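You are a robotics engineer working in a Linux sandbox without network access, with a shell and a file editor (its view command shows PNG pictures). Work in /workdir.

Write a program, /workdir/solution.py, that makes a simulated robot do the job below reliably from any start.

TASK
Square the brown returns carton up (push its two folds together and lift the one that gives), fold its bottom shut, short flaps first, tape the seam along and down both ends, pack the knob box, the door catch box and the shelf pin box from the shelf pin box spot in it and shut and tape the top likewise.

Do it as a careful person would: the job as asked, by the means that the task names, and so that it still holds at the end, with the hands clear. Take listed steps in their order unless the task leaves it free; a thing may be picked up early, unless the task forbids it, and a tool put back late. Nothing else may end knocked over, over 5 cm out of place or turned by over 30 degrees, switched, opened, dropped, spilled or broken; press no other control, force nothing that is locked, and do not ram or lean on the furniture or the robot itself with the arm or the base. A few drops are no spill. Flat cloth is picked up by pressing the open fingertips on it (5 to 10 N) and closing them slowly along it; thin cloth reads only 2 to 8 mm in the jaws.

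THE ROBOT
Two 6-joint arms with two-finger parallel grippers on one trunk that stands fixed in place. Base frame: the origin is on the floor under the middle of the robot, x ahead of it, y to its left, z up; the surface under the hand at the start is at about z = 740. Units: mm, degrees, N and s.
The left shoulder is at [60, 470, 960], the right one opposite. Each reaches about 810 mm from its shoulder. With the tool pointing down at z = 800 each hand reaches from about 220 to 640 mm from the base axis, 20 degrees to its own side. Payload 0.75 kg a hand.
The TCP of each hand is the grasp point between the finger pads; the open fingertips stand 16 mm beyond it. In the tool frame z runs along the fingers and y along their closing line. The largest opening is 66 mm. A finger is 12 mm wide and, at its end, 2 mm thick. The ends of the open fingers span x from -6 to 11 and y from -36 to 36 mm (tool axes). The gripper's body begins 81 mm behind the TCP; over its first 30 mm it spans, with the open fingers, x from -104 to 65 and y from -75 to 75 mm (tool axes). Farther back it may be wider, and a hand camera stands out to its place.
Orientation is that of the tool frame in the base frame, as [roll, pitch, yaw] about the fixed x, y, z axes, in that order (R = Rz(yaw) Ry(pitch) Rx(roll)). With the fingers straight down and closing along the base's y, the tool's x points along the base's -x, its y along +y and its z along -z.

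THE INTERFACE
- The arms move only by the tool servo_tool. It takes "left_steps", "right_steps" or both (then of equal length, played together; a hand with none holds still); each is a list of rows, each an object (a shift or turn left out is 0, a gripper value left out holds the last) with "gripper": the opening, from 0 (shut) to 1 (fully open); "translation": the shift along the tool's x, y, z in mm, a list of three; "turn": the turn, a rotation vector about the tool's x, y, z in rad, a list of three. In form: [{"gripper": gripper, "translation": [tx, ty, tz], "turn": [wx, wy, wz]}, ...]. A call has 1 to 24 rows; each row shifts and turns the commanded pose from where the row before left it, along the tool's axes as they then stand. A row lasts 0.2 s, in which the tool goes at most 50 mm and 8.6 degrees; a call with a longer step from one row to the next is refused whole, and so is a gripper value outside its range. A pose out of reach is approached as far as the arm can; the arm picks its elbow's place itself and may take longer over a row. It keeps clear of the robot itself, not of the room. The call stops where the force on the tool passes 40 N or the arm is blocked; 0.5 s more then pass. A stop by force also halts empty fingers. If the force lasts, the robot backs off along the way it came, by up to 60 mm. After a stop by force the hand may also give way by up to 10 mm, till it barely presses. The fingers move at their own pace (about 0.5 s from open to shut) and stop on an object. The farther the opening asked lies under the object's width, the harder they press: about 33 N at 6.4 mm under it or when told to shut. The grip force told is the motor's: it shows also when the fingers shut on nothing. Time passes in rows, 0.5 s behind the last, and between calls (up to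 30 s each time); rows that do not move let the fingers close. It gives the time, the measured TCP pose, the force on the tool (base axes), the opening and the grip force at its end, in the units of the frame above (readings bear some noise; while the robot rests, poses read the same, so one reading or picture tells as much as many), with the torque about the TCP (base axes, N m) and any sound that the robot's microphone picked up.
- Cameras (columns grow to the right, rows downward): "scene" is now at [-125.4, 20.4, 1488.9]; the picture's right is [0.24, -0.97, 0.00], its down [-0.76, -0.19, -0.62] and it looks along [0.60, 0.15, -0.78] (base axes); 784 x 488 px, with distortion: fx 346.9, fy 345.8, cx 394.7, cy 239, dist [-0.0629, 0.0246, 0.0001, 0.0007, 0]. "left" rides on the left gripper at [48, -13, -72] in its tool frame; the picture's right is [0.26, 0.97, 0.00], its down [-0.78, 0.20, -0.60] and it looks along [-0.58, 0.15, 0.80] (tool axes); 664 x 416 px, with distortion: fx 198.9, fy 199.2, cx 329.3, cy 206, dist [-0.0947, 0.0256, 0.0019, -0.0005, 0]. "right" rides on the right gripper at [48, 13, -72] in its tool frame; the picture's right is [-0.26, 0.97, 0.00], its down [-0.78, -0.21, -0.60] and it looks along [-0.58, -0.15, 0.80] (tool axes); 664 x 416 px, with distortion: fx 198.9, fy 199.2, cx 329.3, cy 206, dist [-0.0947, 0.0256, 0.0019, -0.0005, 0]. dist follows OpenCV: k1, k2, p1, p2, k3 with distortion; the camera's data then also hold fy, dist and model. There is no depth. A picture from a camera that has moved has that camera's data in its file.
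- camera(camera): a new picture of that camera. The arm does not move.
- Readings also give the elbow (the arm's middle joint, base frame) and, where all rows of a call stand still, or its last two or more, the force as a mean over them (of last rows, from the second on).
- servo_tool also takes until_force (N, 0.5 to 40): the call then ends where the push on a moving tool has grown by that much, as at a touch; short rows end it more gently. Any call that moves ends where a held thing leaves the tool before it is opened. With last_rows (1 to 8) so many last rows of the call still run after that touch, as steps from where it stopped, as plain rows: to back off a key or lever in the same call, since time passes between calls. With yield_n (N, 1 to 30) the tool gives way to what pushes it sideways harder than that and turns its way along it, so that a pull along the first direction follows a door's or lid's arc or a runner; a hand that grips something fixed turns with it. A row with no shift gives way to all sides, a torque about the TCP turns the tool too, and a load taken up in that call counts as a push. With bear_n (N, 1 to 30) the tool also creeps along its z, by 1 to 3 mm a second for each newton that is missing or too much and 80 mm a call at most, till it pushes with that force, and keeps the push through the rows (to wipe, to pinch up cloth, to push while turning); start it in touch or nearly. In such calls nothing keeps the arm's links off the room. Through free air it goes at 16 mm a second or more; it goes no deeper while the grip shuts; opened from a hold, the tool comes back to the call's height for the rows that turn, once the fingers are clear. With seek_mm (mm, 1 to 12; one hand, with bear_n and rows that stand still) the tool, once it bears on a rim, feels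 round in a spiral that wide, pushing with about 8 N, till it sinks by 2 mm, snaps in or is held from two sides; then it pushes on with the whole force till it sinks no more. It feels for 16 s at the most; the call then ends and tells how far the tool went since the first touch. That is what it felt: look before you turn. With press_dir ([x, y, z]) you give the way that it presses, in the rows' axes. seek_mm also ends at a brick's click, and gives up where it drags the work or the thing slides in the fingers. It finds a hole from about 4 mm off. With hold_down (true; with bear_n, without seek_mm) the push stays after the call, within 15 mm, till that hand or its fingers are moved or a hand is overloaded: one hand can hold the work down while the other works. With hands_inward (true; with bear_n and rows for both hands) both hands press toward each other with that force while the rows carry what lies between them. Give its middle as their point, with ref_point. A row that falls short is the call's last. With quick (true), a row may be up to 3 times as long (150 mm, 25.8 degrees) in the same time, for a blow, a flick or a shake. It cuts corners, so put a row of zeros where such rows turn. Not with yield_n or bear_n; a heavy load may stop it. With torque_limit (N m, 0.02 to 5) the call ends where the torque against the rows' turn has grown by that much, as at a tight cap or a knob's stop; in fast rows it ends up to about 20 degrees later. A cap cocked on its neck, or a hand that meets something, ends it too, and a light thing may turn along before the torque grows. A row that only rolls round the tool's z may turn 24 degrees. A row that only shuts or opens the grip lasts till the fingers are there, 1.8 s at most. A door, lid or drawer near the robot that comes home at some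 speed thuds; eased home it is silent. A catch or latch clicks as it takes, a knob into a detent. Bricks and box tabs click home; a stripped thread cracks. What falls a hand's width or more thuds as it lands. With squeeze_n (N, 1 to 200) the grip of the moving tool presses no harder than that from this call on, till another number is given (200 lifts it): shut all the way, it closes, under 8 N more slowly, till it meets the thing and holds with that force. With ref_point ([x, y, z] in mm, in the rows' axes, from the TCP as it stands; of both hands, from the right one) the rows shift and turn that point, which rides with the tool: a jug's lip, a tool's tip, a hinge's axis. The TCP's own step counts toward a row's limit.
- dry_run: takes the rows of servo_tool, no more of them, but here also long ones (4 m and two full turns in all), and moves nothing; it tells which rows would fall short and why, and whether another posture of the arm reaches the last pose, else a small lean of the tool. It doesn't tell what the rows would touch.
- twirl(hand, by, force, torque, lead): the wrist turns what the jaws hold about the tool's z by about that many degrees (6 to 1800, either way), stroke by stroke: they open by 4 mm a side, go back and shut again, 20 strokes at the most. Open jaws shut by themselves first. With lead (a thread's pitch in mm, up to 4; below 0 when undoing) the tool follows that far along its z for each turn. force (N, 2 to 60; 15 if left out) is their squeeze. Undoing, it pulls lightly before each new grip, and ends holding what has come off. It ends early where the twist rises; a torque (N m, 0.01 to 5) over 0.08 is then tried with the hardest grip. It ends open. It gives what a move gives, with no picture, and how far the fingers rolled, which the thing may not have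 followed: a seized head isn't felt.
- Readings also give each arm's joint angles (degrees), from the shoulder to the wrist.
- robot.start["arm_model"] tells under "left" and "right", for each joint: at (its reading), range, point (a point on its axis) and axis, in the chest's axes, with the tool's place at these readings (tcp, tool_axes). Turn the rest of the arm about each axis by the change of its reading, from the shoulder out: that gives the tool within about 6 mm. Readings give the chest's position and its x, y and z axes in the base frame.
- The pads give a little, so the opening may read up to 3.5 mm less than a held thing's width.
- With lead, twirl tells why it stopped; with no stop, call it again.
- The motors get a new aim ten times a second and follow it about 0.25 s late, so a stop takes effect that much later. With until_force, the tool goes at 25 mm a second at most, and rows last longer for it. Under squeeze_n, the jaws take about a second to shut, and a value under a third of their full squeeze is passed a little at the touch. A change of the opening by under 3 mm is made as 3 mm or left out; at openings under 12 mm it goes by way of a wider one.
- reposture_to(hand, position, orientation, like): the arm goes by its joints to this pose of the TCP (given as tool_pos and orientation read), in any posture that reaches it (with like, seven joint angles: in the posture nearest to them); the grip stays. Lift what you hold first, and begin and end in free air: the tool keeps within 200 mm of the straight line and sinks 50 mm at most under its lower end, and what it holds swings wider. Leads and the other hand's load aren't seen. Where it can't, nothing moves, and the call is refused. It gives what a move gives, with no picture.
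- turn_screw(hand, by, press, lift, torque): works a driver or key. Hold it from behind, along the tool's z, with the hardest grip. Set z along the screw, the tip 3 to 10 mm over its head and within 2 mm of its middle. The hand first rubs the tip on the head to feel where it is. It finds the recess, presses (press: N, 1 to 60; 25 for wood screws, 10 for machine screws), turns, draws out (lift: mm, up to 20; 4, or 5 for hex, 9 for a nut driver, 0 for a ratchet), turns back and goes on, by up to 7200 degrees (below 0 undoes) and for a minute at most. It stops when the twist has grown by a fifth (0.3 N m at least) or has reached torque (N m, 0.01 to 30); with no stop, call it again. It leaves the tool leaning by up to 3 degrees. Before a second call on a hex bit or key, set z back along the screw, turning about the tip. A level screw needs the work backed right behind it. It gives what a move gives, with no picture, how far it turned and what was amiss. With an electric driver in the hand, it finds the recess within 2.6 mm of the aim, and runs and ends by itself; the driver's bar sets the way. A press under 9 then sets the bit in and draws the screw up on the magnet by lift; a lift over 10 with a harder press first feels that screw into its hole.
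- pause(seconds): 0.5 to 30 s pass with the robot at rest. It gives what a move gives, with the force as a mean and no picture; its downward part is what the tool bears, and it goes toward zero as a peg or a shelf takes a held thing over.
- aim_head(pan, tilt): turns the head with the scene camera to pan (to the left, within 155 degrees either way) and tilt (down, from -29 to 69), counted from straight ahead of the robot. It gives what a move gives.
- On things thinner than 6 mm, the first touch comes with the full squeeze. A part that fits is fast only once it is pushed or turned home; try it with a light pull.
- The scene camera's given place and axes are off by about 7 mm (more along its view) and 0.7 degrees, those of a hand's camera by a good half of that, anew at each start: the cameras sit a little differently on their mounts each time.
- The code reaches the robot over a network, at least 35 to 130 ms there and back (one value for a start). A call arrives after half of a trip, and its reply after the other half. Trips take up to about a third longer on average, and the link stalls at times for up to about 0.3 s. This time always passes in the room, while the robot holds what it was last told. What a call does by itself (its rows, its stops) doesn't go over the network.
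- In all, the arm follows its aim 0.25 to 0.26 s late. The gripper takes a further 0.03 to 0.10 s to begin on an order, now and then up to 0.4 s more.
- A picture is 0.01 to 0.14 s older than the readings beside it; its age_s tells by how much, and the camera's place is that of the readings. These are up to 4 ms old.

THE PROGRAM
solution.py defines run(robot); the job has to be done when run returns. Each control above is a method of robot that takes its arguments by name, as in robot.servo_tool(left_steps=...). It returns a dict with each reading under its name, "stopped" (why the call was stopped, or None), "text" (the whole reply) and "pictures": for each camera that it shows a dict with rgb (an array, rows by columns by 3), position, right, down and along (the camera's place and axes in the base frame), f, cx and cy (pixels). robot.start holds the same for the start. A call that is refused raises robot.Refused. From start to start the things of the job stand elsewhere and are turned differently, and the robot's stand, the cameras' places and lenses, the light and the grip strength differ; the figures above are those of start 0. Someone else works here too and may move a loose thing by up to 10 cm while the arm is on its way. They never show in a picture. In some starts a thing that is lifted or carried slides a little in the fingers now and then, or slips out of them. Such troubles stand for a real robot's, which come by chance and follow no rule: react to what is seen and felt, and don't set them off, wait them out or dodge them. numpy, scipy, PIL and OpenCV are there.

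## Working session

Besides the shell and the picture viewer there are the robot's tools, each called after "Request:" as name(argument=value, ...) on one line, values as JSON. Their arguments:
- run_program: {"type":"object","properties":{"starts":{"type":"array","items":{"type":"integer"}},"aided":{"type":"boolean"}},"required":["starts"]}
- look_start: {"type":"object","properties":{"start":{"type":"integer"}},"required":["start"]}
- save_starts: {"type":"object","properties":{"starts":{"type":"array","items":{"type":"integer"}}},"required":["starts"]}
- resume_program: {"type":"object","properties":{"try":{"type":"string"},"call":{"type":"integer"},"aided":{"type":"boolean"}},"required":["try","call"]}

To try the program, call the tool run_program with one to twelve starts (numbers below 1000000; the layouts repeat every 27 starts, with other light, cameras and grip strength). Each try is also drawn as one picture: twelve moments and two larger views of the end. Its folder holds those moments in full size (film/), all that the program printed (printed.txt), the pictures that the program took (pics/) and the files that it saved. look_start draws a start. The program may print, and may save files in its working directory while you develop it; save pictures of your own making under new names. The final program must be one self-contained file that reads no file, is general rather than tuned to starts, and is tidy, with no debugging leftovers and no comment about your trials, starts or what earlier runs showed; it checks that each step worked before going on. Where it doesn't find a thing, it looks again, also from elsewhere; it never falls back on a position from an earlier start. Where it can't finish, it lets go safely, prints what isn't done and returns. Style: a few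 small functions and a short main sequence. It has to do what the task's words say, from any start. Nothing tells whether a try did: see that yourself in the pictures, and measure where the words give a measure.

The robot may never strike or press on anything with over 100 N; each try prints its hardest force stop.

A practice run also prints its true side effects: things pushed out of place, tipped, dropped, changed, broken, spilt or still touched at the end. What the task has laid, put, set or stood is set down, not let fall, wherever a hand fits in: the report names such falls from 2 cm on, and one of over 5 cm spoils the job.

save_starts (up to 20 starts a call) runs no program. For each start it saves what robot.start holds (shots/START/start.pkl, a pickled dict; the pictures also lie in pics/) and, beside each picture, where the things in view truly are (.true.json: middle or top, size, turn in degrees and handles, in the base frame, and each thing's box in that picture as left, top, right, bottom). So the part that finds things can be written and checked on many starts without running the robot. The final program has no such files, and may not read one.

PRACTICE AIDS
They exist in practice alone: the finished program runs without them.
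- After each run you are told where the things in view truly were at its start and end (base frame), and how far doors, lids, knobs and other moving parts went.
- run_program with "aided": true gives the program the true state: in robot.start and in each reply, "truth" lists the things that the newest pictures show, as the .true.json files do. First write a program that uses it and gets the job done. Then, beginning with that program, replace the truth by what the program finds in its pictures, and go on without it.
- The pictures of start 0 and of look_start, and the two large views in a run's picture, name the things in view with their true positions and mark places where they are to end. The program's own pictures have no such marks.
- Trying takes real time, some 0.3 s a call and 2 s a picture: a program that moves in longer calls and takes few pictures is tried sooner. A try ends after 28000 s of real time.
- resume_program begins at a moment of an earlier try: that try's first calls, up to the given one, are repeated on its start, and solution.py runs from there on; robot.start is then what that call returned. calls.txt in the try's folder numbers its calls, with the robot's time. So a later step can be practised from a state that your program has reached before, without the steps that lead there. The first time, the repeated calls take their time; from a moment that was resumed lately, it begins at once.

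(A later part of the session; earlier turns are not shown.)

View /workdir/pics/m.png

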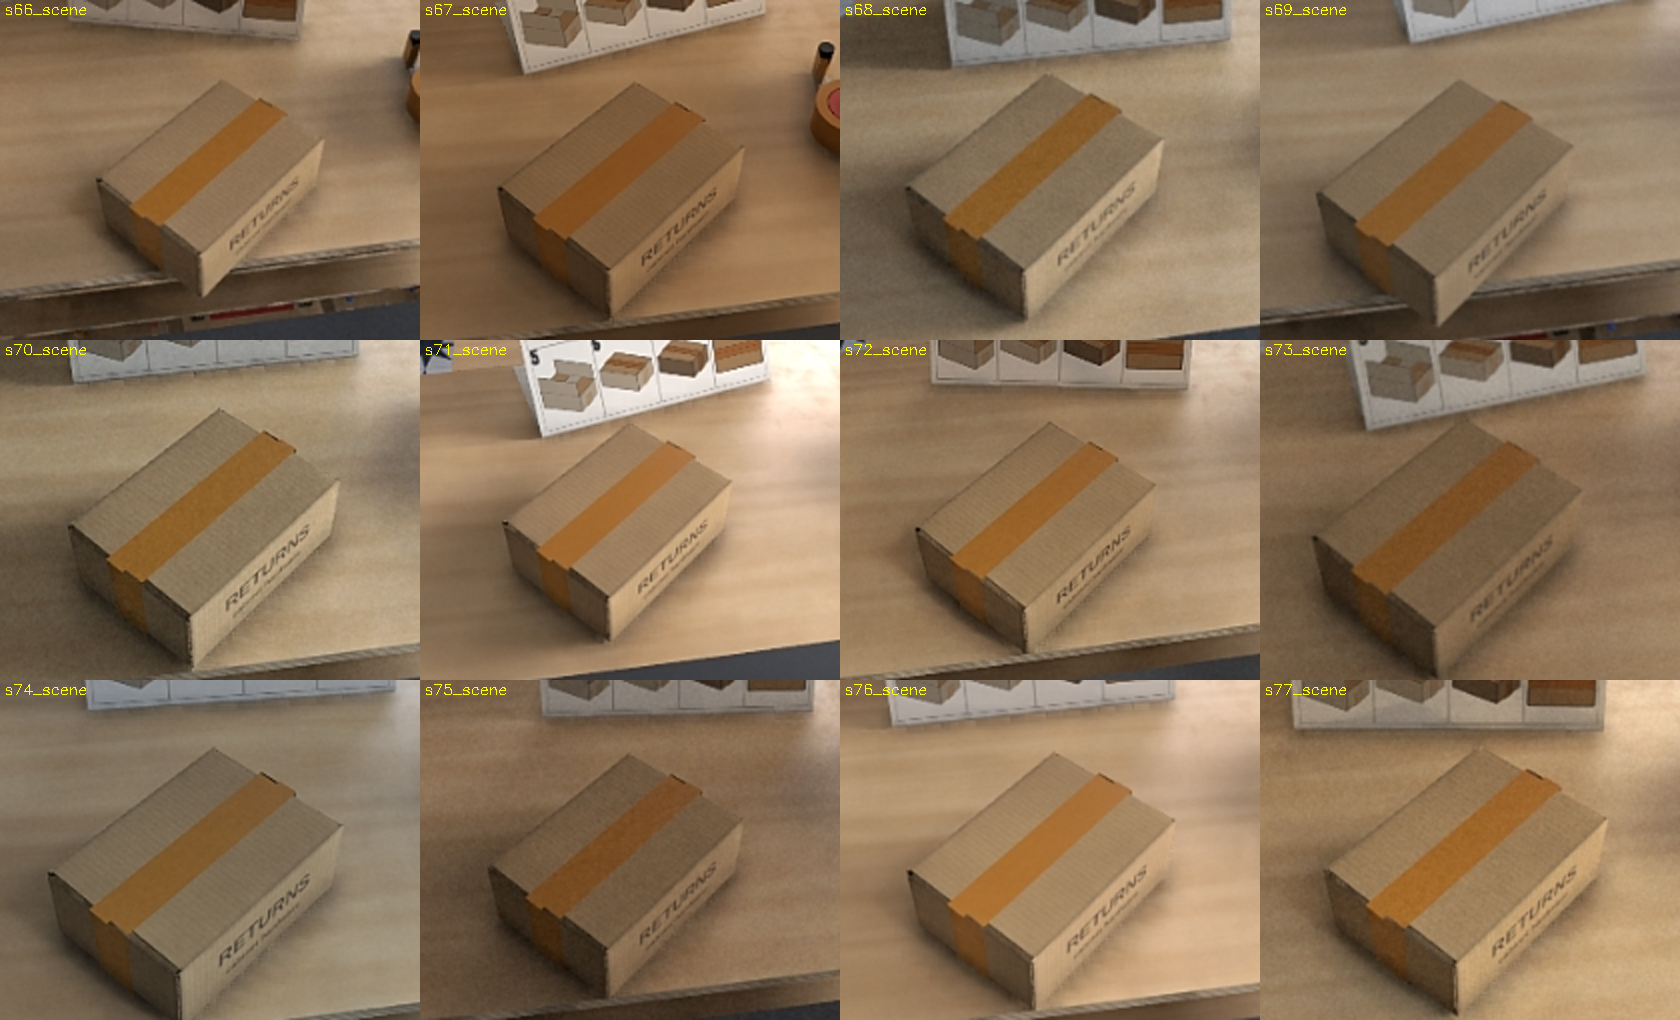

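View /workdir/pics/m2.png

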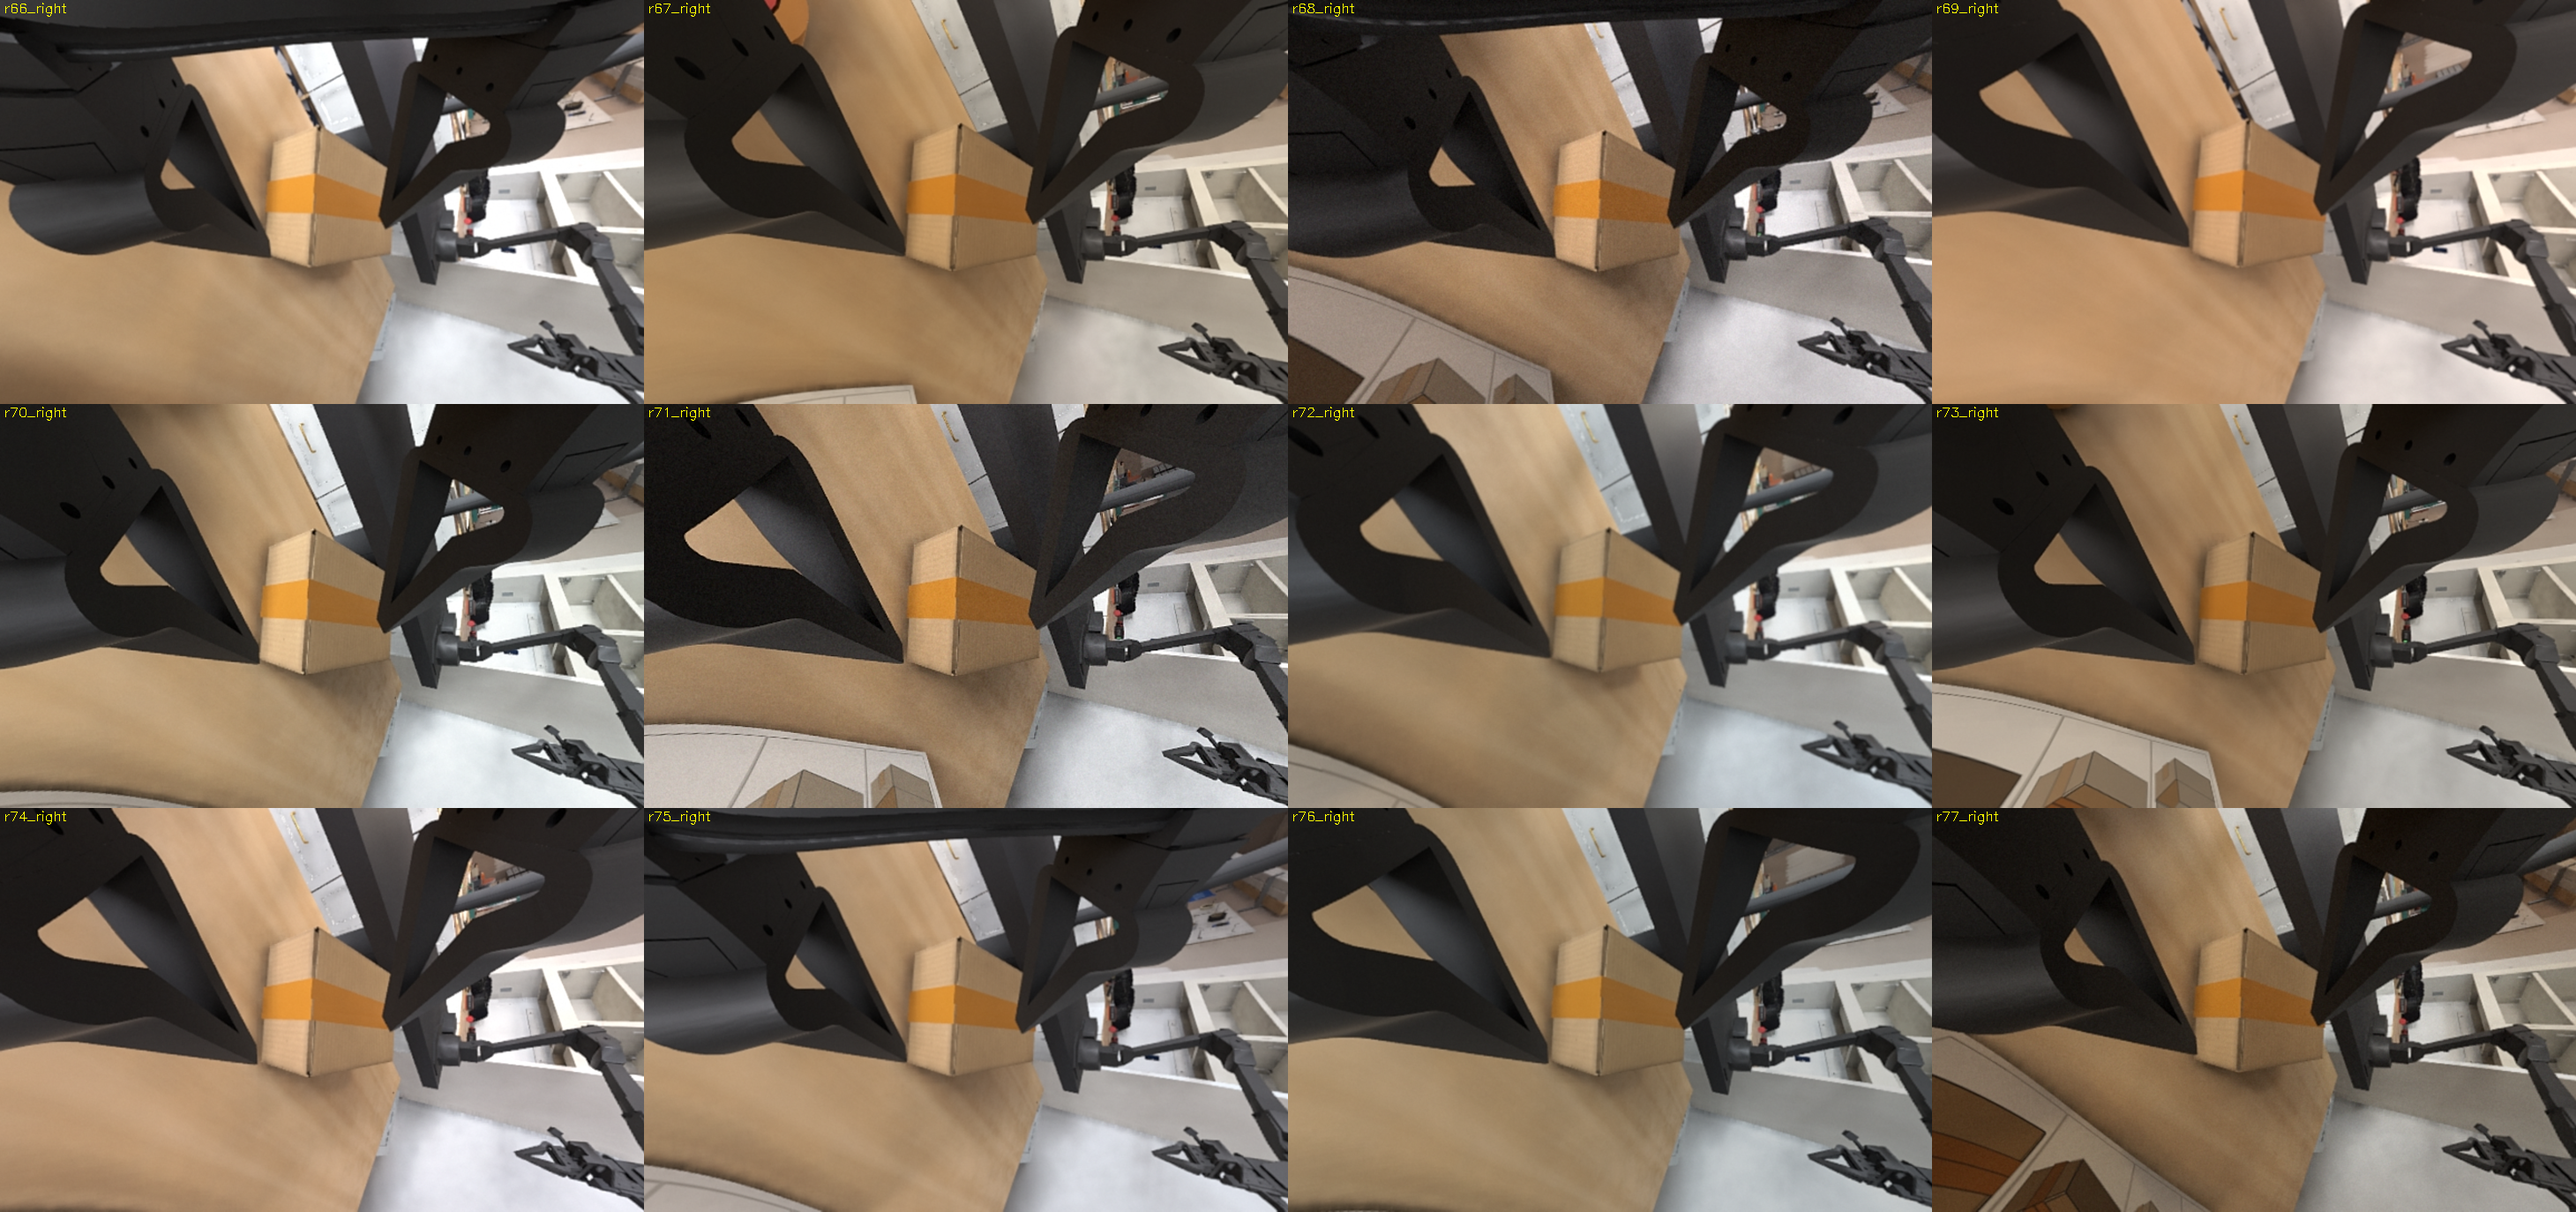

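Request:
run_program(starts=[78,79,80,81,82,83,84,85,86,87,88,89])

```text
start 78: the program ran to its end; ended at 1451 s after 436 calls; force stops 0; side effects: none; picture: runs/079_start78/film.png
truly, at the start (base frame, mm): brown returns carton middle [410.0, -105.0, 742.0], turned -90.0 degrees; knob box middle [299.0, 161.0, 759.0], turned -102.0 degrees; brown returns carton inside top [365.0, -105.0, 828.0], turned -90.0 degrees; door catch box middle [424.0, 167.0, 755.0], turned 71.0 degrees; shelf pin box middle [520.0, 120.0, 757.0], turned -81.0 degrees; brown returns carton left bottom flap middle [320.0, -70.0, 749.0], turned to 0.0 degrees (shut 90.0, open 0.0); brown returns carton front bottom flap middle [316.0, -105.0, 742.0], turned to 0.0 degrees (shut 90.0, open 0.0); brown returns carton left wall middle [410.0, -70.0, 749.0], turned to 2.0 degrees (shut 90.0, open 0.0); brown returns carton back bottom flap middle [316.0, -275.0, 752.0], turned to 0.0 degrees (shut 90.0, open 0.0); brown returns carton back wall middle [410.0, -275.0, 752.0], turned to 178.0 degrees (shut 90.0, open 0.0); brown returns carton left top flap middle [500.0, -70.0, 749.0], turned to 0.0 degrees (shut 90.0, open 0.0); brown returns carton front top flap middle [504.0, -105.0, 742.0], turned to 0.0 degrees (shut 90.0, open 0.0); brown returns carton back top flap middle [504.0, -275.0, 752.0], turned to 0.0 degrees (shut 90.0, open 0.0)
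truly, at the end (base frame, mm): brown returns carton middle [474.0, -24.0, 792.0], turned -51.0 degrees; knob box middle [436.0, -56.0, 766.0], turned -52.0 degrees; brown returns carton inside top [406.0, -79.0, 748.0], turned -51.0 degrees; door catch box middle [378.0, -104.0, 762.0], turned 129.0 degrees; shelf pin box middle [425.0, -66.0, 802.0], turned 39.0 degrees; red tape gun middle [429.0, -543.0, 769.0], turned 14.0 degrees
truly, parts that move: brown returns carton left bottom flap turns from 90 (shut) to 0 (open) degrees: 0 at the start, 0 to 150.5 on the way, 89.7 at the end; brown returns carton front bottom flap turns from 90 (shut) to 0 (open) degrees: 0 at the start, 0 to 90.3 on the way, 90 at the end; brown returns carton left wall turns from 90 (shut) to 0 (open) degrees: 2 at the start, 2 to 135 on the way, 88.3 at the end; brown returns carton back bottom flap turns from 90 (shut) to 0 (open) degrees: 0 at the start, 0 to 90.4 on the way, 90 at the end; brown returns carton back wall turns from 90 (shut) to 0 (open) degrees: 178 at the start, 45 to 178 on the way, 91.7 at the end; brown returns carton left top flap turns from 90 (shut) to 0 (open) degrees: 0 at the start, 0 to 150.6 on the way, 91.8 at the end; brown returns carton front top flap turns from 90 (shut) to 0 (open) degrees: 0 at the start, -53.6 to 90.4 on the way, 90.3 at the end; brown returns carton back top flap turns from 90 (shut) to 0 (open) degrees: 0 at the start, -59.9 to 90.3 on the way, 90.2 at the end
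The carton is packed and taped.

start 79: the program ran to its end; ended at 1498 s after 455 calls; force stops 0; side effects: none; picture: runs/079_start79/film.png
truly, at the start (base frame, mm): knob box middle [308.0, 162.0, 759.0], turned 34.0 degrees; brown returns carton inside top [365.0, -105.0, 828.0], turned -90.0 degrees; door catch box middle [406.0, 102.0, 755.0], turned 98.0 degrees; shelf pin box middle [520.0, 120.0, 757.0], turned -81.0 degrees; brown returns carton back bottom flap middle [316.0, -275.0, 752.0], turned to 0.0 degrees (shut 90.0, open 0.0); brown returns carton back wall middle [410.0, -275.0, 752.0], turned to 178.0 degrees (shut 90.0, open 0.0); brown returns carton front bottom flap middle [316.0, -105.0, 742.0], turned to 0.0 degrees (shut 90.0, open 0.0); brown returns carton left bottom flap middle [320.0, -70.0, 749.0], turned to 0.0 degrees (shut 90.0, open 0.0); brown returns carton back top flap middle [504.0, -275.0, 752.0], turned to 0.0 degrees (shut 90.0, open 0.0); brown returns carton left wall middle [410.0, -70.0, 749.0], turned to 2.0 degrees (shut 90.0, open 0.0); brown returns carton front top flap middle [504.0, -105.0, 742.0], turned to 0.0 degrees (shut 90.0, open 0.0); brown returns carton left top flap middle [500.0, -70.0, 749.0], turned to 0.0 degrees (shut 90.0, open 0.0); red tape gun middle [420.0, -550.0, 769.0], turned 10.0 degrees; carton leaflet middle [780.0, -190.0, 873.0], turned -90.0 degrees
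truly, at the end (base frame, mm): brown returns carton middle [470.0, -18.0, 792.0], turned -48.0 degrees; knob box middle [436.0, -49.0, 766.0], turned -52.0 degrees; brown returns carton inside top [406.0, -75.0, 748.0], turned -48.0 degrees; door catch box middle [380.0, -101.0, 762.0], turned 131.0 degrees; shelf pin box middle [422.0, -62.0, 802.0], turned 39.0 degrees; red tape gun middle [424.0, -544.0, 769.0], turned 14.0 degrees
truly, parts that move: brown returns carton back bottom flap turns from 90 (shut) to 0 (open) degrees: 0 at the start, 0 to 90.4 on the way, 90 at the end; brown returns carton back wall turns from 90 (shut) to 0 (open) degrees: 178 at the start, 45 to 178 on the way, 91.4 at the end; brown returns carton front bottom flap turns from 90 (shut) to 0 (open) degrees: 0 at the start, -0.8 to 90.3 on the way, 90 at the end; brown returns carton left bottom flap turns from 90 (shut) to 0 (open) degrees: 0 at the start, 0 to 149.5 on the way, 89.7 at the end; brown returns carton back top flap turns from 90 (shut) to 0 (open) degrees: 0 at the start, -61.8 to 90.3 on the way, 90.2 at the end; brown returns carton left wall turns from 90 (shut) to 0 (open) degrees: 2 at the start, 2 to 135 on the way, 88.6 at the end; brown returns carton front top flap turns from 90 (shut) to 0 (open) degrees: 0 at the start, -57.1 to 90.4 on the way, 90.3 at the end; brown returns carton left top flap turns from 90 (shut) to 0 (open) degrees: 0 at the start, 0 to 150 on the way, 91.8 at the end
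The carton is packed and taped.

start 80: the program ran to its end; ended at 1485 s after 455 calls; force stops 0; side effects: none; picture: runs/079_start80/film.png
truly, at the start (base frame, mm): brown returns carton middle [425.0, -39.0, 742.0], turned -73.0 degrees; knob box middle [329.0, 249.0, 759.0], turned -53.0 degrees; brown returns carton inside top [382.0, -52.0, 828.0], turned -73.0 degrees; door catch box middle [449.0, 306.0, 755.0], turned 161.0 degrees; shelf pin box middle [605.0, 187.0, 757.0], turned -76.0 degrees; brown returns carton left bottom flap middle [328.0, -31.0, 749.0], turned to 0.0 degrees (shut 90.0, open 0.0); brown returns carton front bottom flap middle [335.0, -66.0, 742.0], turned to 0.0 degrees (shut 90.0, open 0.0); brown returns carton left wall middle [414.0, -5.0, 749.0], turned to 2.0 degrees (shut 90.0, open 0.0); brown returns carton back bottom flap middle [385.0, -228.0, 752.0], turned to 0.0 degrees (shut 90.0, open 0.0); brown returns carton left top flap middle [500.0, 21.0, 749.0], turned to 0.0 degrees (shut 90.0, open 0.0); brown returns carton back wall middle [474.0, -201.0, 752.0], turned to 178.0 degrees (shut 90.0, open 0.0); brown returns carton front top flap middle [514.0, -11.0, 742.0], turned to 0.0 degrees (shut 90.0, open 0.0); brown returns carton back top flap middle [564.0, -174.0, 752.0], turned to 0.0 degrees (shut 90.0, open 0.0)
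truly, at the end (base frame, mm): brown returns carton middle [468.0, -21.0, 792.0], turned -50.0 degrees; knob box middle [433.0, -51.0, 766.0], turned -49.0 degrees; brown returns carton inside top [402.0, -77.0, 748.0], turned -50.0 degrees; door catch box middle [376.0, -102.0, 762.0], turned 130.0 degrees; shelf pin box middle [422.0, -68.0, 802.0], turned 41.0 degrees; red tape gun middle [491.0, -443.0, 769.0], turned 12.0 degrees
truly, parts that move: brown returns carton left bottom flap turns from 90 (shut) to 0 (open) degrees: 0 at the start, 0 to 150.2 on the way, 89.7 at the end; brown returns carton front bottom flap turns from 90 (shut) to 0 (open) degrees: 0 at the start, 0 to 90.3 on the way, 90 at the end; brown returns carton left wall turns from 90 (shut) to 0 (open) degrees: 2 at the start, 2 to 135 on the way, 88 at the end; brown returns carton back bottom flap turns from 90 (shut) to 0 (open) degrees: 0 at the start, 0 to 90.4 on the way, 90 at the end; brown returns carton left top flap turns from 90 (shut) to 0 (open) degrees: 0 at the start, 0 to 150.1 on the way, 91.4 at the end; brown returns carton back wall turns from 90 (shut) to 0 (open) degrees: 178 at the start, 45 to 178 on the way, 92 at the end; brown returns carton front top flap turns from 90 (shut) to 0 (open) degrees: 0 at the start, -56.5 to 90.4 on the way, 90.3 at the end; brown returns carton back top flap turns from 90 (shut) to 0 (open) degrees: 0 at the start, -61.9 to 90.3 on the way, 90.2 at the end
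make room on the table: the knob box has been moved
The carton is packed and taped.

start 81: the program ran to its end; ended at 1532 s after 459 calls; force stops 0; side effects: none; picture: runs/079_start81/film.png
truly, at the start (base frame, mm): brown returns carton middle [472.0, -144.0, 742.0], turned -107.0 degrees; knob box middle [285.0, 78.0, 759.0], turned -85.0 degrees; brown returns carton inside top [429.0, -131.0, 828.0], turned -107.0 degrees; door catch box middle [401.0, 92.0, 755.0], turned -66.0 degrees; shelf pin box middle [527.0, 109.0, 757.0], turned -57.0 degrees; brown returns carton back bottom flap middle [333.0, -280.0, 752.0], turned to 0.0 degrees (shut 90.0, open 0.0); brown returns carton front bottom flap middle [382.0, -117.0, 742.0], turned to 0.0 degrees (shut 90.0, open 0.0); brown returns carton back wall middle [423.0, -306.0, 752.0], turned to 178.0 degrees (shut 90.0, open 0.0); brown returns carton right bottom flap middle [327.0, -314.0, 745.0], turned to -0.0 degrees (shut 90.0, open 0.0); brown returns carton left bottom flap middle [396.0, -84.0, 749.0], turned to 0.0 degrees (shut 90.0, open 0.0); brown returns carton left wall middle [482.0, -110.0, 749.0], turned to 2.0 degrees (shut 90.0, open 0.0); brown returns carton back top flap middle [513.0, -333.0, 752.0], turned to 0.0 degrees (shut 90.0, open 0.0); brown returns carton front top flap middle [562.0, -170.0, 742.0], turned to 0.0 degrees (shut 90.0, open 0.0); brown returns carton left top flap middle [568.0, -136.0, 749.0], turned to 0.0 degrees (shut 90.0, open 0.0); red tape gun middle [428.0, -511.0, 769.0], turned -14.0 degrees; carton leaflet middle [779.0, -221.0, 873.0], turned -90.0 degrees
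truly, at the end (base frame, mm): brown returns carton middle [474.0, -23.0, 792.0], turned -49.0 degrees; knob box middle [442.0, -54.0, 766.0], turned -52.0 degrees; brown returns carton inside top [409.0, -80.0, 748.0], turned -49.0 degrees; door catch box middle [384.0, -104.0, 762.0], turned -50.0 degrees; shelf pin box middle [429.0, -65.0, 802.0], turned 41.0 degrees; red tape gun middle [426.0, -498.0, 769.0], turned 4.0 degrees
truly, parts that move: brown returns carton back bottom flap turns from 90 (shut) to 0 (open) degrees: 0 at the start, 0 to 90.4 on the way, 90 at the end; brown returns carton front bottom flap turns from 90 (shut) to 0 (open) degrees: 0 at the start, 0 to 90.3 on the way, 90 at the end; brown returns carton back wall turns from 90 (shut) to 0 (open) degrees: 178 at the start, 45 to 178 on the way, 92 at the end; brown returns carton right bottom flap turns from 90 (shut) to 0 (open) degrees: -0 at the start, -0 to 149.9 on the way, 89.7 at the end; brown returns carton left bottom flap turns from 90 (shut) to 0 (open) degrees: 0 at the start, 0 to 150.1 on the way, 89.7 at the end; brown returns carton left wall turns from 90 (shut) to 0 (open) degrees: 2 at the start, 2 to 135 on the way, 88 at the end; brown returns carton back top flap turns from 90 (shut) to 0 (open) degrees: 0 at the start, -61.8 to 90.3 on the way, 90.2 at the end; brown returns carton front top flap turns from 90 (shut) to 0 (open) degrees: 0 at the start, -60.2 to 90.4 on the way, 90.3 at the end
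The carton is packed and taped.

start 82: the program ran to its end; ended at 1440 s after 437 calls; force stops 0; side effects: none; picture: runs/079_start82/film.png
truly, at the start (base frame, mm): knob box middle [323.0, 171.0, 759.0], turned -83.0 degrees; brown returns carton inside top [434.0, -126.0, 828.0], turned -110.0 degrees; door catch box middle [410.0, 150.0, 755.0], turned -95.0 degrees; shelf pin box middle [520.0, 120.0, 757.0], turned -81.0 degrees; brown returns carton front bottom flap middle [388.0, -110.0, 742.0], turned to 0.0 degrees (shut 90.0, open 0.0); brown returns carton left bottom flap middle [403.0, -78.0, 749.0], turned to 0.0 degrees (shut 90.0, open 0.0); brown returns carton back bottom flap middle [330.0, -269.0, 752.0], turned to 0.0 degrees (shut 90.0, open 0.0); brown returns carton left wall middle [488.0, -108.0, 749.0], turned to 2.0 degrees (shut 90.0, open 0.0); brown returns carton back wall middle [419.0, -301.0, 752.0], turned to 178.0 degrees (shut 90.0, open 0.0); brown returns carton left top flap middle [572.0, -138.0, 749.0], turned to 0.0 degrees (shut 90.0, open 0.0); brown returns carton front top flap middle [564.0, -173.0, 742.0], turned to 0.0 degrees (shut 90.0, open 0.0); brown returns carton back top flap middle [507.0, -333.0, 752.0], turned to 0.0 degrees (shut 90.0, open 0.0)
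truly, at the end (base frame, mm): brown returns carton middle [462.0, -16.0, 792.0], turned -49.0 degrees; knob box middle [426.0, -51.0, 766.0], turned -51.0 degrees; brown returns carton inside top [397.0, -73.0, 748.0], turned -49.0 degrees; door catch box middle [374.0, -103.0, 762.0], turned -50.0 degrees; shelf pin box middle [416.0, -59.0, 802.0], turned 40.0 degrees; red tape gun middle [428.0, -545.0, 769.0], turned 13.0 degrees
truly, parts that move: brown returns carton front bottom flap turns from 90 (shut) to 0 (open) degrees: 0 at the start, -1.3 to 90.3 on the way, 90 at the end; brown returns carton left bottom flap turns from 90 (shut) to 0 (open) degrees: 0 at the start, 0 to 149.6 on the way, 89.7 at the end; brown returns carton back bottom flap turns from 90 (shut) to 0 (open) degrees: 0 at the start, -1.2 to 90.4 on the way, 90 at the end; brown returns carton left wall turns from 90 (shut) to 0 (open) degrees: 2 at the start, 2 to 135 on the way, 88.2 at the end; brown returns carton back wall turns from 90 (shut) to 0 (open) degrees: 178 at the start, 45 to 178 on the way, 91.8 at the end; brown returns carton left top flap turns from 90 (shut) to 0 (open) degrees: 0 at the start, 0 to 149.6 on the way, 91.1 at the end; brown returns carton front top flap turns from 90 (shut) to 0 (open) degrees: 0 at the start, -59.4 to 90.4 on the way, 90.3 at the end; brown returns carton back top flap turns from 90 (shut) to 0 (open) degrees: 0 at the start, -63.5 to 90.3 on the way, 90.2 at the end
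The carton is packed and taped.

start 83: the program ran to its end; ended at 1599 s after 491 calls; force stops 0; side effects: none; picture: runs/079_start83/film.png
truly, at the start (base frame, mm): knob box middle [330.0, 104.0, 759.0], turned -105.0 degrees; brown returns carton inside top [446.0, -164.0, 828.0], turned -116.0 degrees; door catch box middle [437.0, 172.0, 755.0], turned -91.0 degrees; shelf pin box middle [538.0, 114.0, 757.0], turned -101.0 degrees; brown returns carton back bottom flap middle [327.0, -294.0, 752.0], turned to 0.0 degrees (shut 90.0, open 0.0); brown returns carton front bottom flap middle [402.0, -142.0, 742.0], turned to 0.0 degrees (shut 90.0, open 0.0); brown returns carton back wall middle [411.0, -336.0, 752.0], turned to 178.0 degrees (shut 90.0, open 0.0); brown returns carton left bottom flap middle [421.0, -112.0, 749.0], turned to 0.0 degrees (shut 90.0, open 0.0); brown returns carton right bottom flap middle [314.0, -327.0, 745.0], turned to -0.0 degrees (shut 90.0, open 0.0); brown returns carton left wall middle [502.0, -152.0, 749.0], turned to 2.0 degrees (shut 90.0, open 0.0); brown returns carton back top flap middle [495.0, -377.0, 752.0], turned to 0.0 degrees (shut 90.0, open 0.0); brown returns carton front top flap middle [570.0, -225.0, 742.0], turned to 0.0 degrees (shut 90.0, open 0.0); brown returns carton left top flap middle [582.0, -192.0, 749.0], turned to 0.0 degrees (shut 90.0, open 0.0)
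truly, at the end (base frame, mm): brown returns carton middle [473.0, -13.0, 792.0], turned -49.0 degrees; knob box middle [437.0, -54.0, 766.0], turned -51.0 degrees; brown returns carton inside top [408.0, -69.0, 748.0], turned -49.0 degrees; door catch box middle [383.0, -101.0, 762.0], turned -49.0 degrees; shelf pin box middle [425.0, -58.0, 802.0], turned 40.0 degrees; red tape gun middle [459.0, -565.0, 769.0], turned -2.0 degrees
truly, parts that move: brown returns carton back bottom flap turns from 90 (shut) to 0 (open) degrees: 0 at the start, 0 to 90.3 on the way, 90 at the end; brown returns carton front bottom flap turns from 90 (shut) to 0 (open) degrees: 0 at the start, 0 to 90.3 on the way, 90 at the end; brown returns carton back wall turns from 90 (shut) to 0 (open) degrees: 178 at the start, 45 to 178 on the way, 91.8 at the end; brown returns carton left bottom flap turns from 90 (shut) to 0 (open) degrees: 0 at the start, 0 to 149.6 on the way, 89.7 at the end; brown returns carton right bottom flap turns from 90 (shut) to 0 (open) degrees: -0 at the start, -0 to 149.4 on the way, 89.7 at the end; brown returns carton left wall turns from 90 (shut) to 0 (open) degrees: 2 at the start, 2 to 135 on the way, 88.2 at the end; brown returns carton back top flap turns from 90 (shut) to 0 (open) degrees: 0 at the start, -58.6 to 90.3 on the way, 90.2 at the end; brown returns carton front top flap turns from 90 (shut) to 0 (open) degrees: 0 at the start, -53.9 to 90.4 on the way, 90.3 at the end
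The carton is packed and taped.

start 84: the program ran to its end; ended at 1554 s after 473 calls; force stops 0; side effects: none; picture: runs/079_start84/film.png
truly, at the start (base frame, mm): knob box middle [317.0, 114.0, 759.0], turned 155.0 degrees; brown returns carton inside top [372.0, -111.0, 828.0], turned -108.0 degrees; door catch box middle [428.0, 171.0, 755.0], turned 90.0 degrees; shelf pin box middle [537.0, 96.0, 757.0], turned -47.0 degrees; brown returns carton front bottom flap middle [325.0, -96.0, 742.0], turned to 0.0 degrees (shut 90.0, open 0.0); brown returns carton left bottom flap middle [340.0, -64.0, 749.0], turned to 0.0 degrees (shut 90.0, open 0.0); brown returns carton back bottom flap middle [271.0, -257.0, 752.0], turned to 0.0 degrees (shut 90.0, open 0.0); brown returns carton left wall middle [425.0, -92.0, 749.0], turned to 2.0 degrees (shut 90.0, open 0.0); brown returns carton back wall middle [361.0, -286.0, 752.0], turned to 178.0 degrees (shut 90.0, open 0.0); brown returns carton front top flap middle [503.0, -155.0, 742.0], turned to 0.0 degrees (shut 90.0, open 0.0); brown returns carton left top flap middle [510.0, -120.0, 749.0], turned to 0.0 degrees (shut 90.0, open 0.0); brown returns carton back top flap middle [450.0, -316.0, 752.0], turned to 0.0 degrees (shut 90.0, open 0.0)
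truly, at the end (base frame, mm): brown returns carton middle [477.0, -26.0, 792.0], turned -51.0 degrees; knob box middle [439.0, -62.0, 766.0], turned 127.0 degrees; brown returns carton inside top [410.0, -80.0, 748.0], turned -51.0 degrees; door catch box middle [379.0, -105.0, 762.0], turned 128.0 degrees; shelf pin box middle [428.0, -71.0, 802.0], turned 39.0 degrees; red tape gun middle [456.0, -527.0, 769.0], turned -1.0 degrees
truly, parts that move: brown returns carton front bottom flap turns from 90 (shut) to 0 (open) degrees: 0 at the start, 0 to 90.3 on the way, 90 at the end; brown returns carton left bottom flap turns from 90 (shut) to 0 (open) degrees: 0 at the start, 0 to 150 on the way, 89.7 at the end; brown returns carton back bottom flap turns from 90 (shut) to 0 (open) degrees: 0 at the start, 0 to 90.4 on the way, 90 at the end; brown returns carton left wall turns from 90 (shut) to 0 (open) degrees: 2 at the start, 2 to 135 on the way, 88.6 at the end; brown returns carton back wall turns from 90 (shut) to 0 (open) degrees: 178 at the start, 45 to 178 on the way, 91.4 at the end; brown returns carton front top flap turns from 90 (shut) to 0 (open) degrees: 0 at the start, -56.6 to 90.4 on the way, 90.3 at the end; brown returns carton left top flap turns from 90 (shut) to 0 (open) degrees: 0 at the start, 0 to 150.4 on the way, 92 at the end; brown returns carton back top flap turns from 90 (shut) to 0 (open) degrees: 0 at the start, -61 to 90.3 on the way, 90.2 at the end
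The carton is packed and taped.

start 85: the program ran to its end; ended at 1516 s after 457 calls; force stops 0; side effects: none; picture: runs/079_start85/film.png
truly, at the start (base frame, mm): brown returns carton middle [460.0, -55.0, 742.0], turned -90.0 degrees; knob box middle [319.0, 132.0, 759.0], turned 3.0 degrees; brown returns carton inside top [415.0, -55.0, 828.0], turned -90.0 degrees; door catch box middle [468.0, 162.0, 755.0], turned -86.0 degrees; shelf pin box middle [570.0, 170.0, 757.0], turned -81.0 degrees; brown returns carton back bottom flap middle [366.0, -225.0, 752.0], turned to 0.0 degrees (shut 90.0, open 0.0); brown returns carton back wall middle [460.0, -225.0, 752.0], turned to 178.0 degrees (shut 90.0, open 0.0); brown returns carton front bottom flap middle [366.0, -55.0, 742.0], turned to 0.0 degrees (shut 90.0, open 0.0); brown returns carton left bottom flap middle [370.0, -20.0, 749.0], turned to 0.0 degrees (shut 90.0, open 0.0); brown returns carton left wall middle [460.0, -20.0, 749.0], turned to 2.0 degrees (shut 90.0, open 0.0); brown returns carton back top flap middle [554.0, -225.0, 752.0], turned to 0.0 degrees (shut 90.0, open 0.0); brown returns carton front top flap middle [554.0, -55.0, 742.0], turned to 0.0 degrees (shut 90.0, open 0.0); brown returns carton left top flap middle [550.0, -20.0, 749.0], turned to 0.0 degrees (shut 90.0, open 0.0); red tape gun middle [470.0, -500.0, 769.0], turned 10.0 degrees
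truly, at the end (base frame, mm): brown returns carton middle [468.0, -23.0, 792.0], turned -50.0 degrees; knob box middle [436.0, -56.0, 766.0], turned -50.0 degrees; brown returns carton inside top [402.0, -80.0, 748.0], turned -50.0 degrees; door catch box middle [375.0, -103.0, 762.0], turned -50.0 degrees; shelf pin box middle [424.0, -66.0, 802.0], turned 41.0 degrees; red tape gun middle [472.0, -492.0, 769.0], turned 14.0 degrees
truly, parts that move: brown returns carton back bottom flap turns from 90 (shut) to 0 (open) degrees: 0 at the start, 0 to 90.4 on the way, 90 at the end; brown returns carton back wall turns from 90 (shut) to 0 (open) degrees: 178 at the start, 45 to 178 on the way, 91.7 at the end; brown returns carton front bottom flap turns from 90 (shut) to 0 (open) degrees: 0 at the start, 0 to 90.3 on the way, 90 at the end; brown returns carton left bottom flap turns from 90 (shut) to 0 (open) degrees: 0 at the start, 0 to 150.2 on the way, 89.7 at the end; brown returns carton left wall turns from 90 (shut) to 0 (open) degrees: 2 at the start, 2 to 135 on the way, 88.3 at the end; brown returns carton back top flap turns from 90 (shut) to 0 (open) degrees: 0 at the start, -60.1 to 90.3 on the way, 90.2 at the end; brown returns carton front top flap turns from 90 (shut) to 0 (open) degrees: 0 at the start, -60.9 to 90.4 on the way, 90.3 at the end; brown returns carton left top flap turns from 90 (shut) to 0 (open) degrees: 0 at the start, 0 to 150.5 on the way, 91.7 at the end
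The carton is packed and taped.

start 86: the program ran to its end; ended at 1485 s after 453 calls; force stops 0; side effects: none; picture: runs/079_start86/film.png
truly, at the start (base frame, mm): brown returns carton middle [428.0, -16.0, 742.0], turned -85.0 degrees; knob box middle [348.0, 202.0, 759.0], turned -41.0 degrees; brown returns carton inside top [384.0, -20.0, 828.0], turned -85.0 degrees; door catch box middle [475.0, 240.0, 755.0], turned -115.0 degrees; shelf pin box middle [593.0, 139.0, 757.0], turned -72.0 degrees; brown returns carton back bottom flap middle [351.0, -194.0, 752.0], turned to 0.0 degrees (shut 90.0, open 0.0); brown returns carton front bottom flap middle [335.0, -24.0, 742.0], turned to 0.0 degrees (shut 90.0, open 0.0); brown returns carton left bottom flap middle [336.0, 11.0, 749.0], turned to 0.0 degrees (shut 90.0, open 0.0); brown returns carton back wall middle [444.0, -185.0, 752.0], turned to 178.0 degrees (shut 90.0, open 0.0); brown returns carton left wall middle [425.0, 19.0, 749.0], turned to 2.0 degrees (shut 90.0, open 0.0); brown returns carton back top flap middle [538.0, -176.0, 752.0], turned to 0.0 degrees (shut 90.0, open 0.0); brown returns carton front top flap middle [522.0, -7.0, 742.0], turned to 0.0 degrees (shut 90.0, open 0.0); brown returns carton left top flap middle [515.0, 28.0, 749.0], turned to 0.0 degrees (shut 90.0, open 0.0)
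truly, at the end (base frame, mm): brown returns carton middle [471.0, -21.0, 792.0], turned -50.0 degrees; knob box middle [432.0, -57.0, 766.0], turned -51.0 degrees; brown returns carton inside top [404.0, -77.0, 748.0], turned -50.0 degrees; door catch box middle [378.0, -104.0, 762.0], turned -52.0 degrees; shelf pin box middle [421.0, -67.0, 802.0], turned 39.0 degrees; red tape gun middle [513.0, -460.0, 769.0], turned 27.0 degrees
truly, parts that move: brown returns carton back bottom flap turns from 90 (shut) to 0 (open) degrees: 0 at the start, 0 to 90.4 on the way, 90 at the end; brown returns carton front bottom flap turns from 90 (shut) to 0 (open) degrees: 0 at the start, 0 to 90.3 on the way, 90 at the end; brown returns carton left bottom flap turns from 90 (shut) to 0 (open) degrees: 0 at the start, 0 to 149.6 on the way, 89.7 at the end; brown returns carton back wall turns from 90 (shut) to 0 (open) degrees: 178 at the start, 45 to 178 on the way, 91.7 at the end; brown returns carton left wall turns from 90 (shut) to 0 (open) degrees: 2 at the start, 2 to 135 on the way, 88.3 at the end; brown returns carton back top flap turns from 90 (shut) to 0 (open) degrees: 0 at the start, -60.7 to 90.3 on the way, 90.2 at the end; brown returns carton front top flap turns from 90 (shut) to 0 (open) degrees: 0 at the start, -57.3 to 90.4 on the way, 90.3 at the end; brown returns carton left top flap turns from 90 (shut) to 0 (open) degrees: 0 at the start, 0 to 150 on the way, 92.2 at the end
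The carton is packed and taped.

start 87: the program ran to its end; ended at 1459 s after 451 calls; force stops 0; side effects: none; picture: runs/079_start87/film.png
truly, at the start (base frame, mm): knob box middle [309.0, 188.0, 759.0], turned -96.0 degrees; brown returns carton inside top [419.0, -75.0, 828.0], turned -91.0 degrees; door catch box middle [426.0, 208.0, 755.0], turned 109.0 degrees; shelf pin box middle [527.0, 229.0, 757.0], turned -102.0 degrees; brown returns carton left bottom flap middle [374.0, -40.0, 749.0], turned to 0.0 degrees (shut 90.0, open 0.0); brown returns carton front bottom flap middle [370.0, -75.0, 742.0], turned to 0.0 degrees (shut 90.0, open 0.0); brown returns carton left wall middle [464.0, -41.0, 749.0], turned to 2.0 degrees (shut 90.0, open 0.0); brown returns carton back bottom flap middle [368.0, -245.0, 752.0], turned to 0.0 degrees (shut 90.0, open 0.0); brown returns carton back wall middle [462.0, -246.0, 752.0], turned to 178.0 degrees (shut 90.0, open 0.0); brown returns carton left top flap middle [554.0, -41.0, 749.0], turned to 0.0 degrees (shut 90.0, open 0.0); brown returns carton front top flap middle [558.0, -77.0, 742.0], turned to 0.0 degrees (shut 90.0, open 0.0); brown returns carton back top flap middle [556.0, -246.0, 752.0], turned to 0.0 degrees (shut 90.0, open 0.0); red tape gun middle [437.0, -449.0, 769.0], turned 21.0 degrees
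truly, at the end (base frame, mm): brown returns carton middle [481.0, -18.0, 792.0], turned -50.0 degrees; knob box middle [441.0, -52.0, 766.0], turned -49.0 degrees; brown returns carton inside top [415.0, -74.0, 748.0], turned -50.0 degrees; door catch box middle [384.0, -97.0, 762.0], turned 130.0 degrees; shelf pin box middle [434.0, -57.0, 802.0], turned 40.0 degrees; red tape gun middle [450.0, -444.0, 769.0], turned 23.0 degrees
truly, parts that move: brown returns carton left bottom flap turns from 90 (shut) to 0 (open) degrees: 0 at the start, 0 to 150.2 on the way, 89.7 at the end; brown returns carton front bottom flap turns from 90 (shut) to 0 (open) degrees: 0 at the start, 0 to 90.3 on the way, 90 at the end; brown returns carton left wall turns from 90 (shut) to 0 (open) degrees: 2 at the start, 2 to 135 on the way, 88.3 at the end; brown returns carton back bottom flap turns from 90 (shut) to 0 (open) degrees: 0 at the start, 0 to 90.4 on the way, 90 at the end; brown returns carton back wall turns from 90 (shut) to 0 (open) degrees: 178 at the start, 45 to 178 on the way, 91.7 at the end; brown returns carton left top flap turns from 90 (shut) to 0 (open) degrees: 0 at the start, 0 to 149.7 on the way, 91.3 at the end; brown returns carton front top flap turns from 90 (shut) to 0 (open) degrees: 0 at the start, -54.7 to 90.4 on the way, 90.3 at the end; brown returns carton back top flap turns from 90 (shut) to 0 (open) degrees: 0 at the start, -60.1 to 90.3 on the way, 90.2 at the end
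The carton is packed and taped.

start 88: the program ran to its end; ended at 1514 s after 466 calls; force stops 0; side effects: none; picture: runs/079_start88/film.png
truly, at the start (base frame, mm): brown returns carton middle [460.0, -55.0, 742.0], turned -90.0 degrees; knob box middle [343.0, 205.0, 759.0], turned -12.0 degrees; brown returns carton inside top [415.0, -55.0, 828.0], turned -90.0 degrees; door catch box middle [470.0, 241.0, 755.0], turned 53.0 degrees; shelf pin box middle [570.0, 170.0, 757.0], turned -81.0 degrees; brown returns carton left bottom flap middle [370.0, -20.0, 749.0], turned to 0.0 degrees (shut 90.0, open 0.0); brown returns carton front bottom flap middle [366.0, -55.0, 742.0], turned to 0.0 degrees (shut 90.0, open 0.0); brown returns carton back bottom flap middle [366.0, -225.0, 752.0], turned to 0.0 degrees (shut 90.0, open 0.0); brown returns carton left wall middle [460.0, -20.0, 749.0], turned to 2.0 degrees (shut 90.0, open 0.0); brown returns carton back wall middle [460.0, -225.0, 752.0], turned to 178.0 degrees (shut 90.0, open 0.0); brown returns carton left top flap middle [550.0, -20.0, 749.0], turned to 0.0 degrees (shut 90.0, open 0.0); brown returns carton front top flap middle [554.0, -55.0, 742.0], turned to 0.0 degrees (shut 90.0, open 0.0); brown returns carton back top flap middle [554.0, -225.0, 752.0], turned to 0.0 degrees (shut 90.0, open 0.0)
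truly, at the end (base frame, mm): brown returns carton middle [475.0, -19.0, 792.0], turned -50.0 degrees; knob box middle [439.0, -48.0, 766.0], turned -55.0 degrees; brown returns carton inside top [408.0, -74.0, 748.0], turned -50.0 degrees; door catch box middle [383.0, -101.0, 762.0], turned -50.0 degrees; shelf pin box middle [425.0, -62.0, 802.0], turned 39.0 degrees; red tape gun middle [475.0, -500.0, 769.0], turned 11.0 degrees
truly, parts that move: brown returns carton left bottom flap turns from 90 (shut) to 0 (open) degrees: 0 at the start, 0 to 149.7 on the way, 89.7 at the end; brown returns carton front bottom flap turns from 90 (shut) to 0 (open) degrees: 0 at the start, 0 to 90.3 on the way, 90 at the end; brown returns carton back bottom flap turns from 90 (shut) to 0 (open) degrees: 0 at the start, 0 to 90.4 on the way, 90 at the end; brown returns carton left wall turns from 90 (shut) to 0 (open) degrees: 2 at the start, 2 to 135 on the way, 88.5 at the end; brown returns carton back wall turns from 90 (shut) to 0 (open) degrees: 178 at the start, 45 to 178 on the way, 91.5 at the end; brown returns carton left top flap turns from 90 (shut) to 0 (open) degrees: 0 at the start, 0 to 149.5 on the way, 91.1 at the end; brown returns carton front top flap turns from 90 (shut) to 0 (open) degrees: 0 at the start, -56.7 to 90.4 on the way, 90.3 at the end; brown returns carton back top flap turns from 90 (shut) to 0 (open) degrees: 0 at the start, -60.8 to 90.3 on the way, 90.2 at the end
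make room on the table: stopped in row 1 (left hand): the held thing left the tool; the commanded pose is now the measured one
tape the top: stopped (right hand): the held thing left the tool; the commanded pose is now the measured one
The carton is packed and taped.

start 89: the program ran to its end; ended at 1532 s after 471 calls; force stops 0; side effects: none; picture: runs/079_start89/film.png
truly, at the start (base frame, mm): knob box middle [339.0, 85.0, 759.0], turned -170.0 degrees; brown returns carton inside top [365.0, -137.0, 828.0], turned -73.0 degrees; door catch box middle [431.0, 99.0, 755.0], turned 89.0 degrees; shelf pin box middle [534.0, 163.0, 757.0], turned -83.0 degrees; brown returns carton back bottom flap middle [368.0, -314.0, 752.0], turned to 0.0 degrees (shut 90.0, open 0.0); brown returns carton back wall middle [458.0, -286.0, 752.0], turned to 178.0 degrees (shut 90.0, open 0.0); brown returns carton front bottom flap middle [318.0, -152.0, 742.0], turned to 0.0 degrees (shut 90.0, open 0.0); brown returns carton left bottom flap middle [311.0, -117.0, 749.0], turned to 0.0 degrees (shut 90.0, open 0.0); brown returns carton left wall middle [397.0, -90.0, 749.0], turned to 2.0 degrees (shut 90.0, open 0.0); brown returns carton back top flap middle [547.0, -258.0, 752.0], turned to 0.0 degrees (shut 90.0, open 0.0); brown returns carton front top flap middle [497.0, -96.0, 742.0], turned to 0.0 degrees (shut 90.0, open 0.0); brown returns carton left top flap middle [482.0, -64.0, 749.0], turned to 0.0 degrees (shut 90.0, open 0.0); red tape gun middle [440.0, -510.0, 769.0], turned -2.0 degrees; carton leaflet middle [771.0, -217.0, 873.0], turned -101.0 degrees
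truly, at the end (base frame, mm): brown returns carton middle [462.0, -18.0, 792.0], turned -49.0 degrees; knob box middle [427.0, -52.0, 766.0], turned 130.0 degrees; brown returns carton inside top [396.0, -75.0, 748.0], turned -49.0 degrees; door catch box middle [370.0, -100.0, 762.0], turned 131.0 degrees; shelf pin box middle [415.0, -60.0, 802.0], turned 41.0 degrees; red tape gun middle [452.0, -498.0, 769.0], turned 3.0 degrees
truly, parts that move: brown returns carton back bottom flap turns from 90 (shut) to 0 (open) degrees: 0 at the start, 0 to 90.3 on the way, 90 at the end; brown returns carton back wall turns from 90 (shut) to 0 (open) degrees: 178 at the start, 45 to 178 on the way, 92.1 at the end; brown returns carton front bottom flap turns from 90 (shut) to 0 (open) degrees: 0 at the start, 0 to 90.3 on the way, 90 at the end; brown returns carton left bottom flap turns from 90 (shut) to 0 (open) degrees: 0 at the start, 0 to 149.5 on the way, 89.7 at the end; brown returns carton left wall turns from 90 (shut) to 0 (open) degrees: 2 at the start, 2 to 135 on the way, 87.9 at the end; brown returns carton back top flap turns from 90 (shut) to 0 (open) degrees: 0 at the start, -61.6 to 90.3 on the way, 90.2 at the end; brown returns carton front top flap turns from 90 (shut) to 0 (open) degrees: 0 at the start, -60.7 to 90.4 on the way, 90.3 at the end; brown returns carton left top flap turns from 90 (shut) to 0 (open) degrees: 0 at the start, 0 to 149.7 on the way, 91.4 at the end
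pack the door catch box: stopped in row 4 (left hand): the held thing left the tool; the commanded pose is now the measured one
The carton is packed and taped.
```

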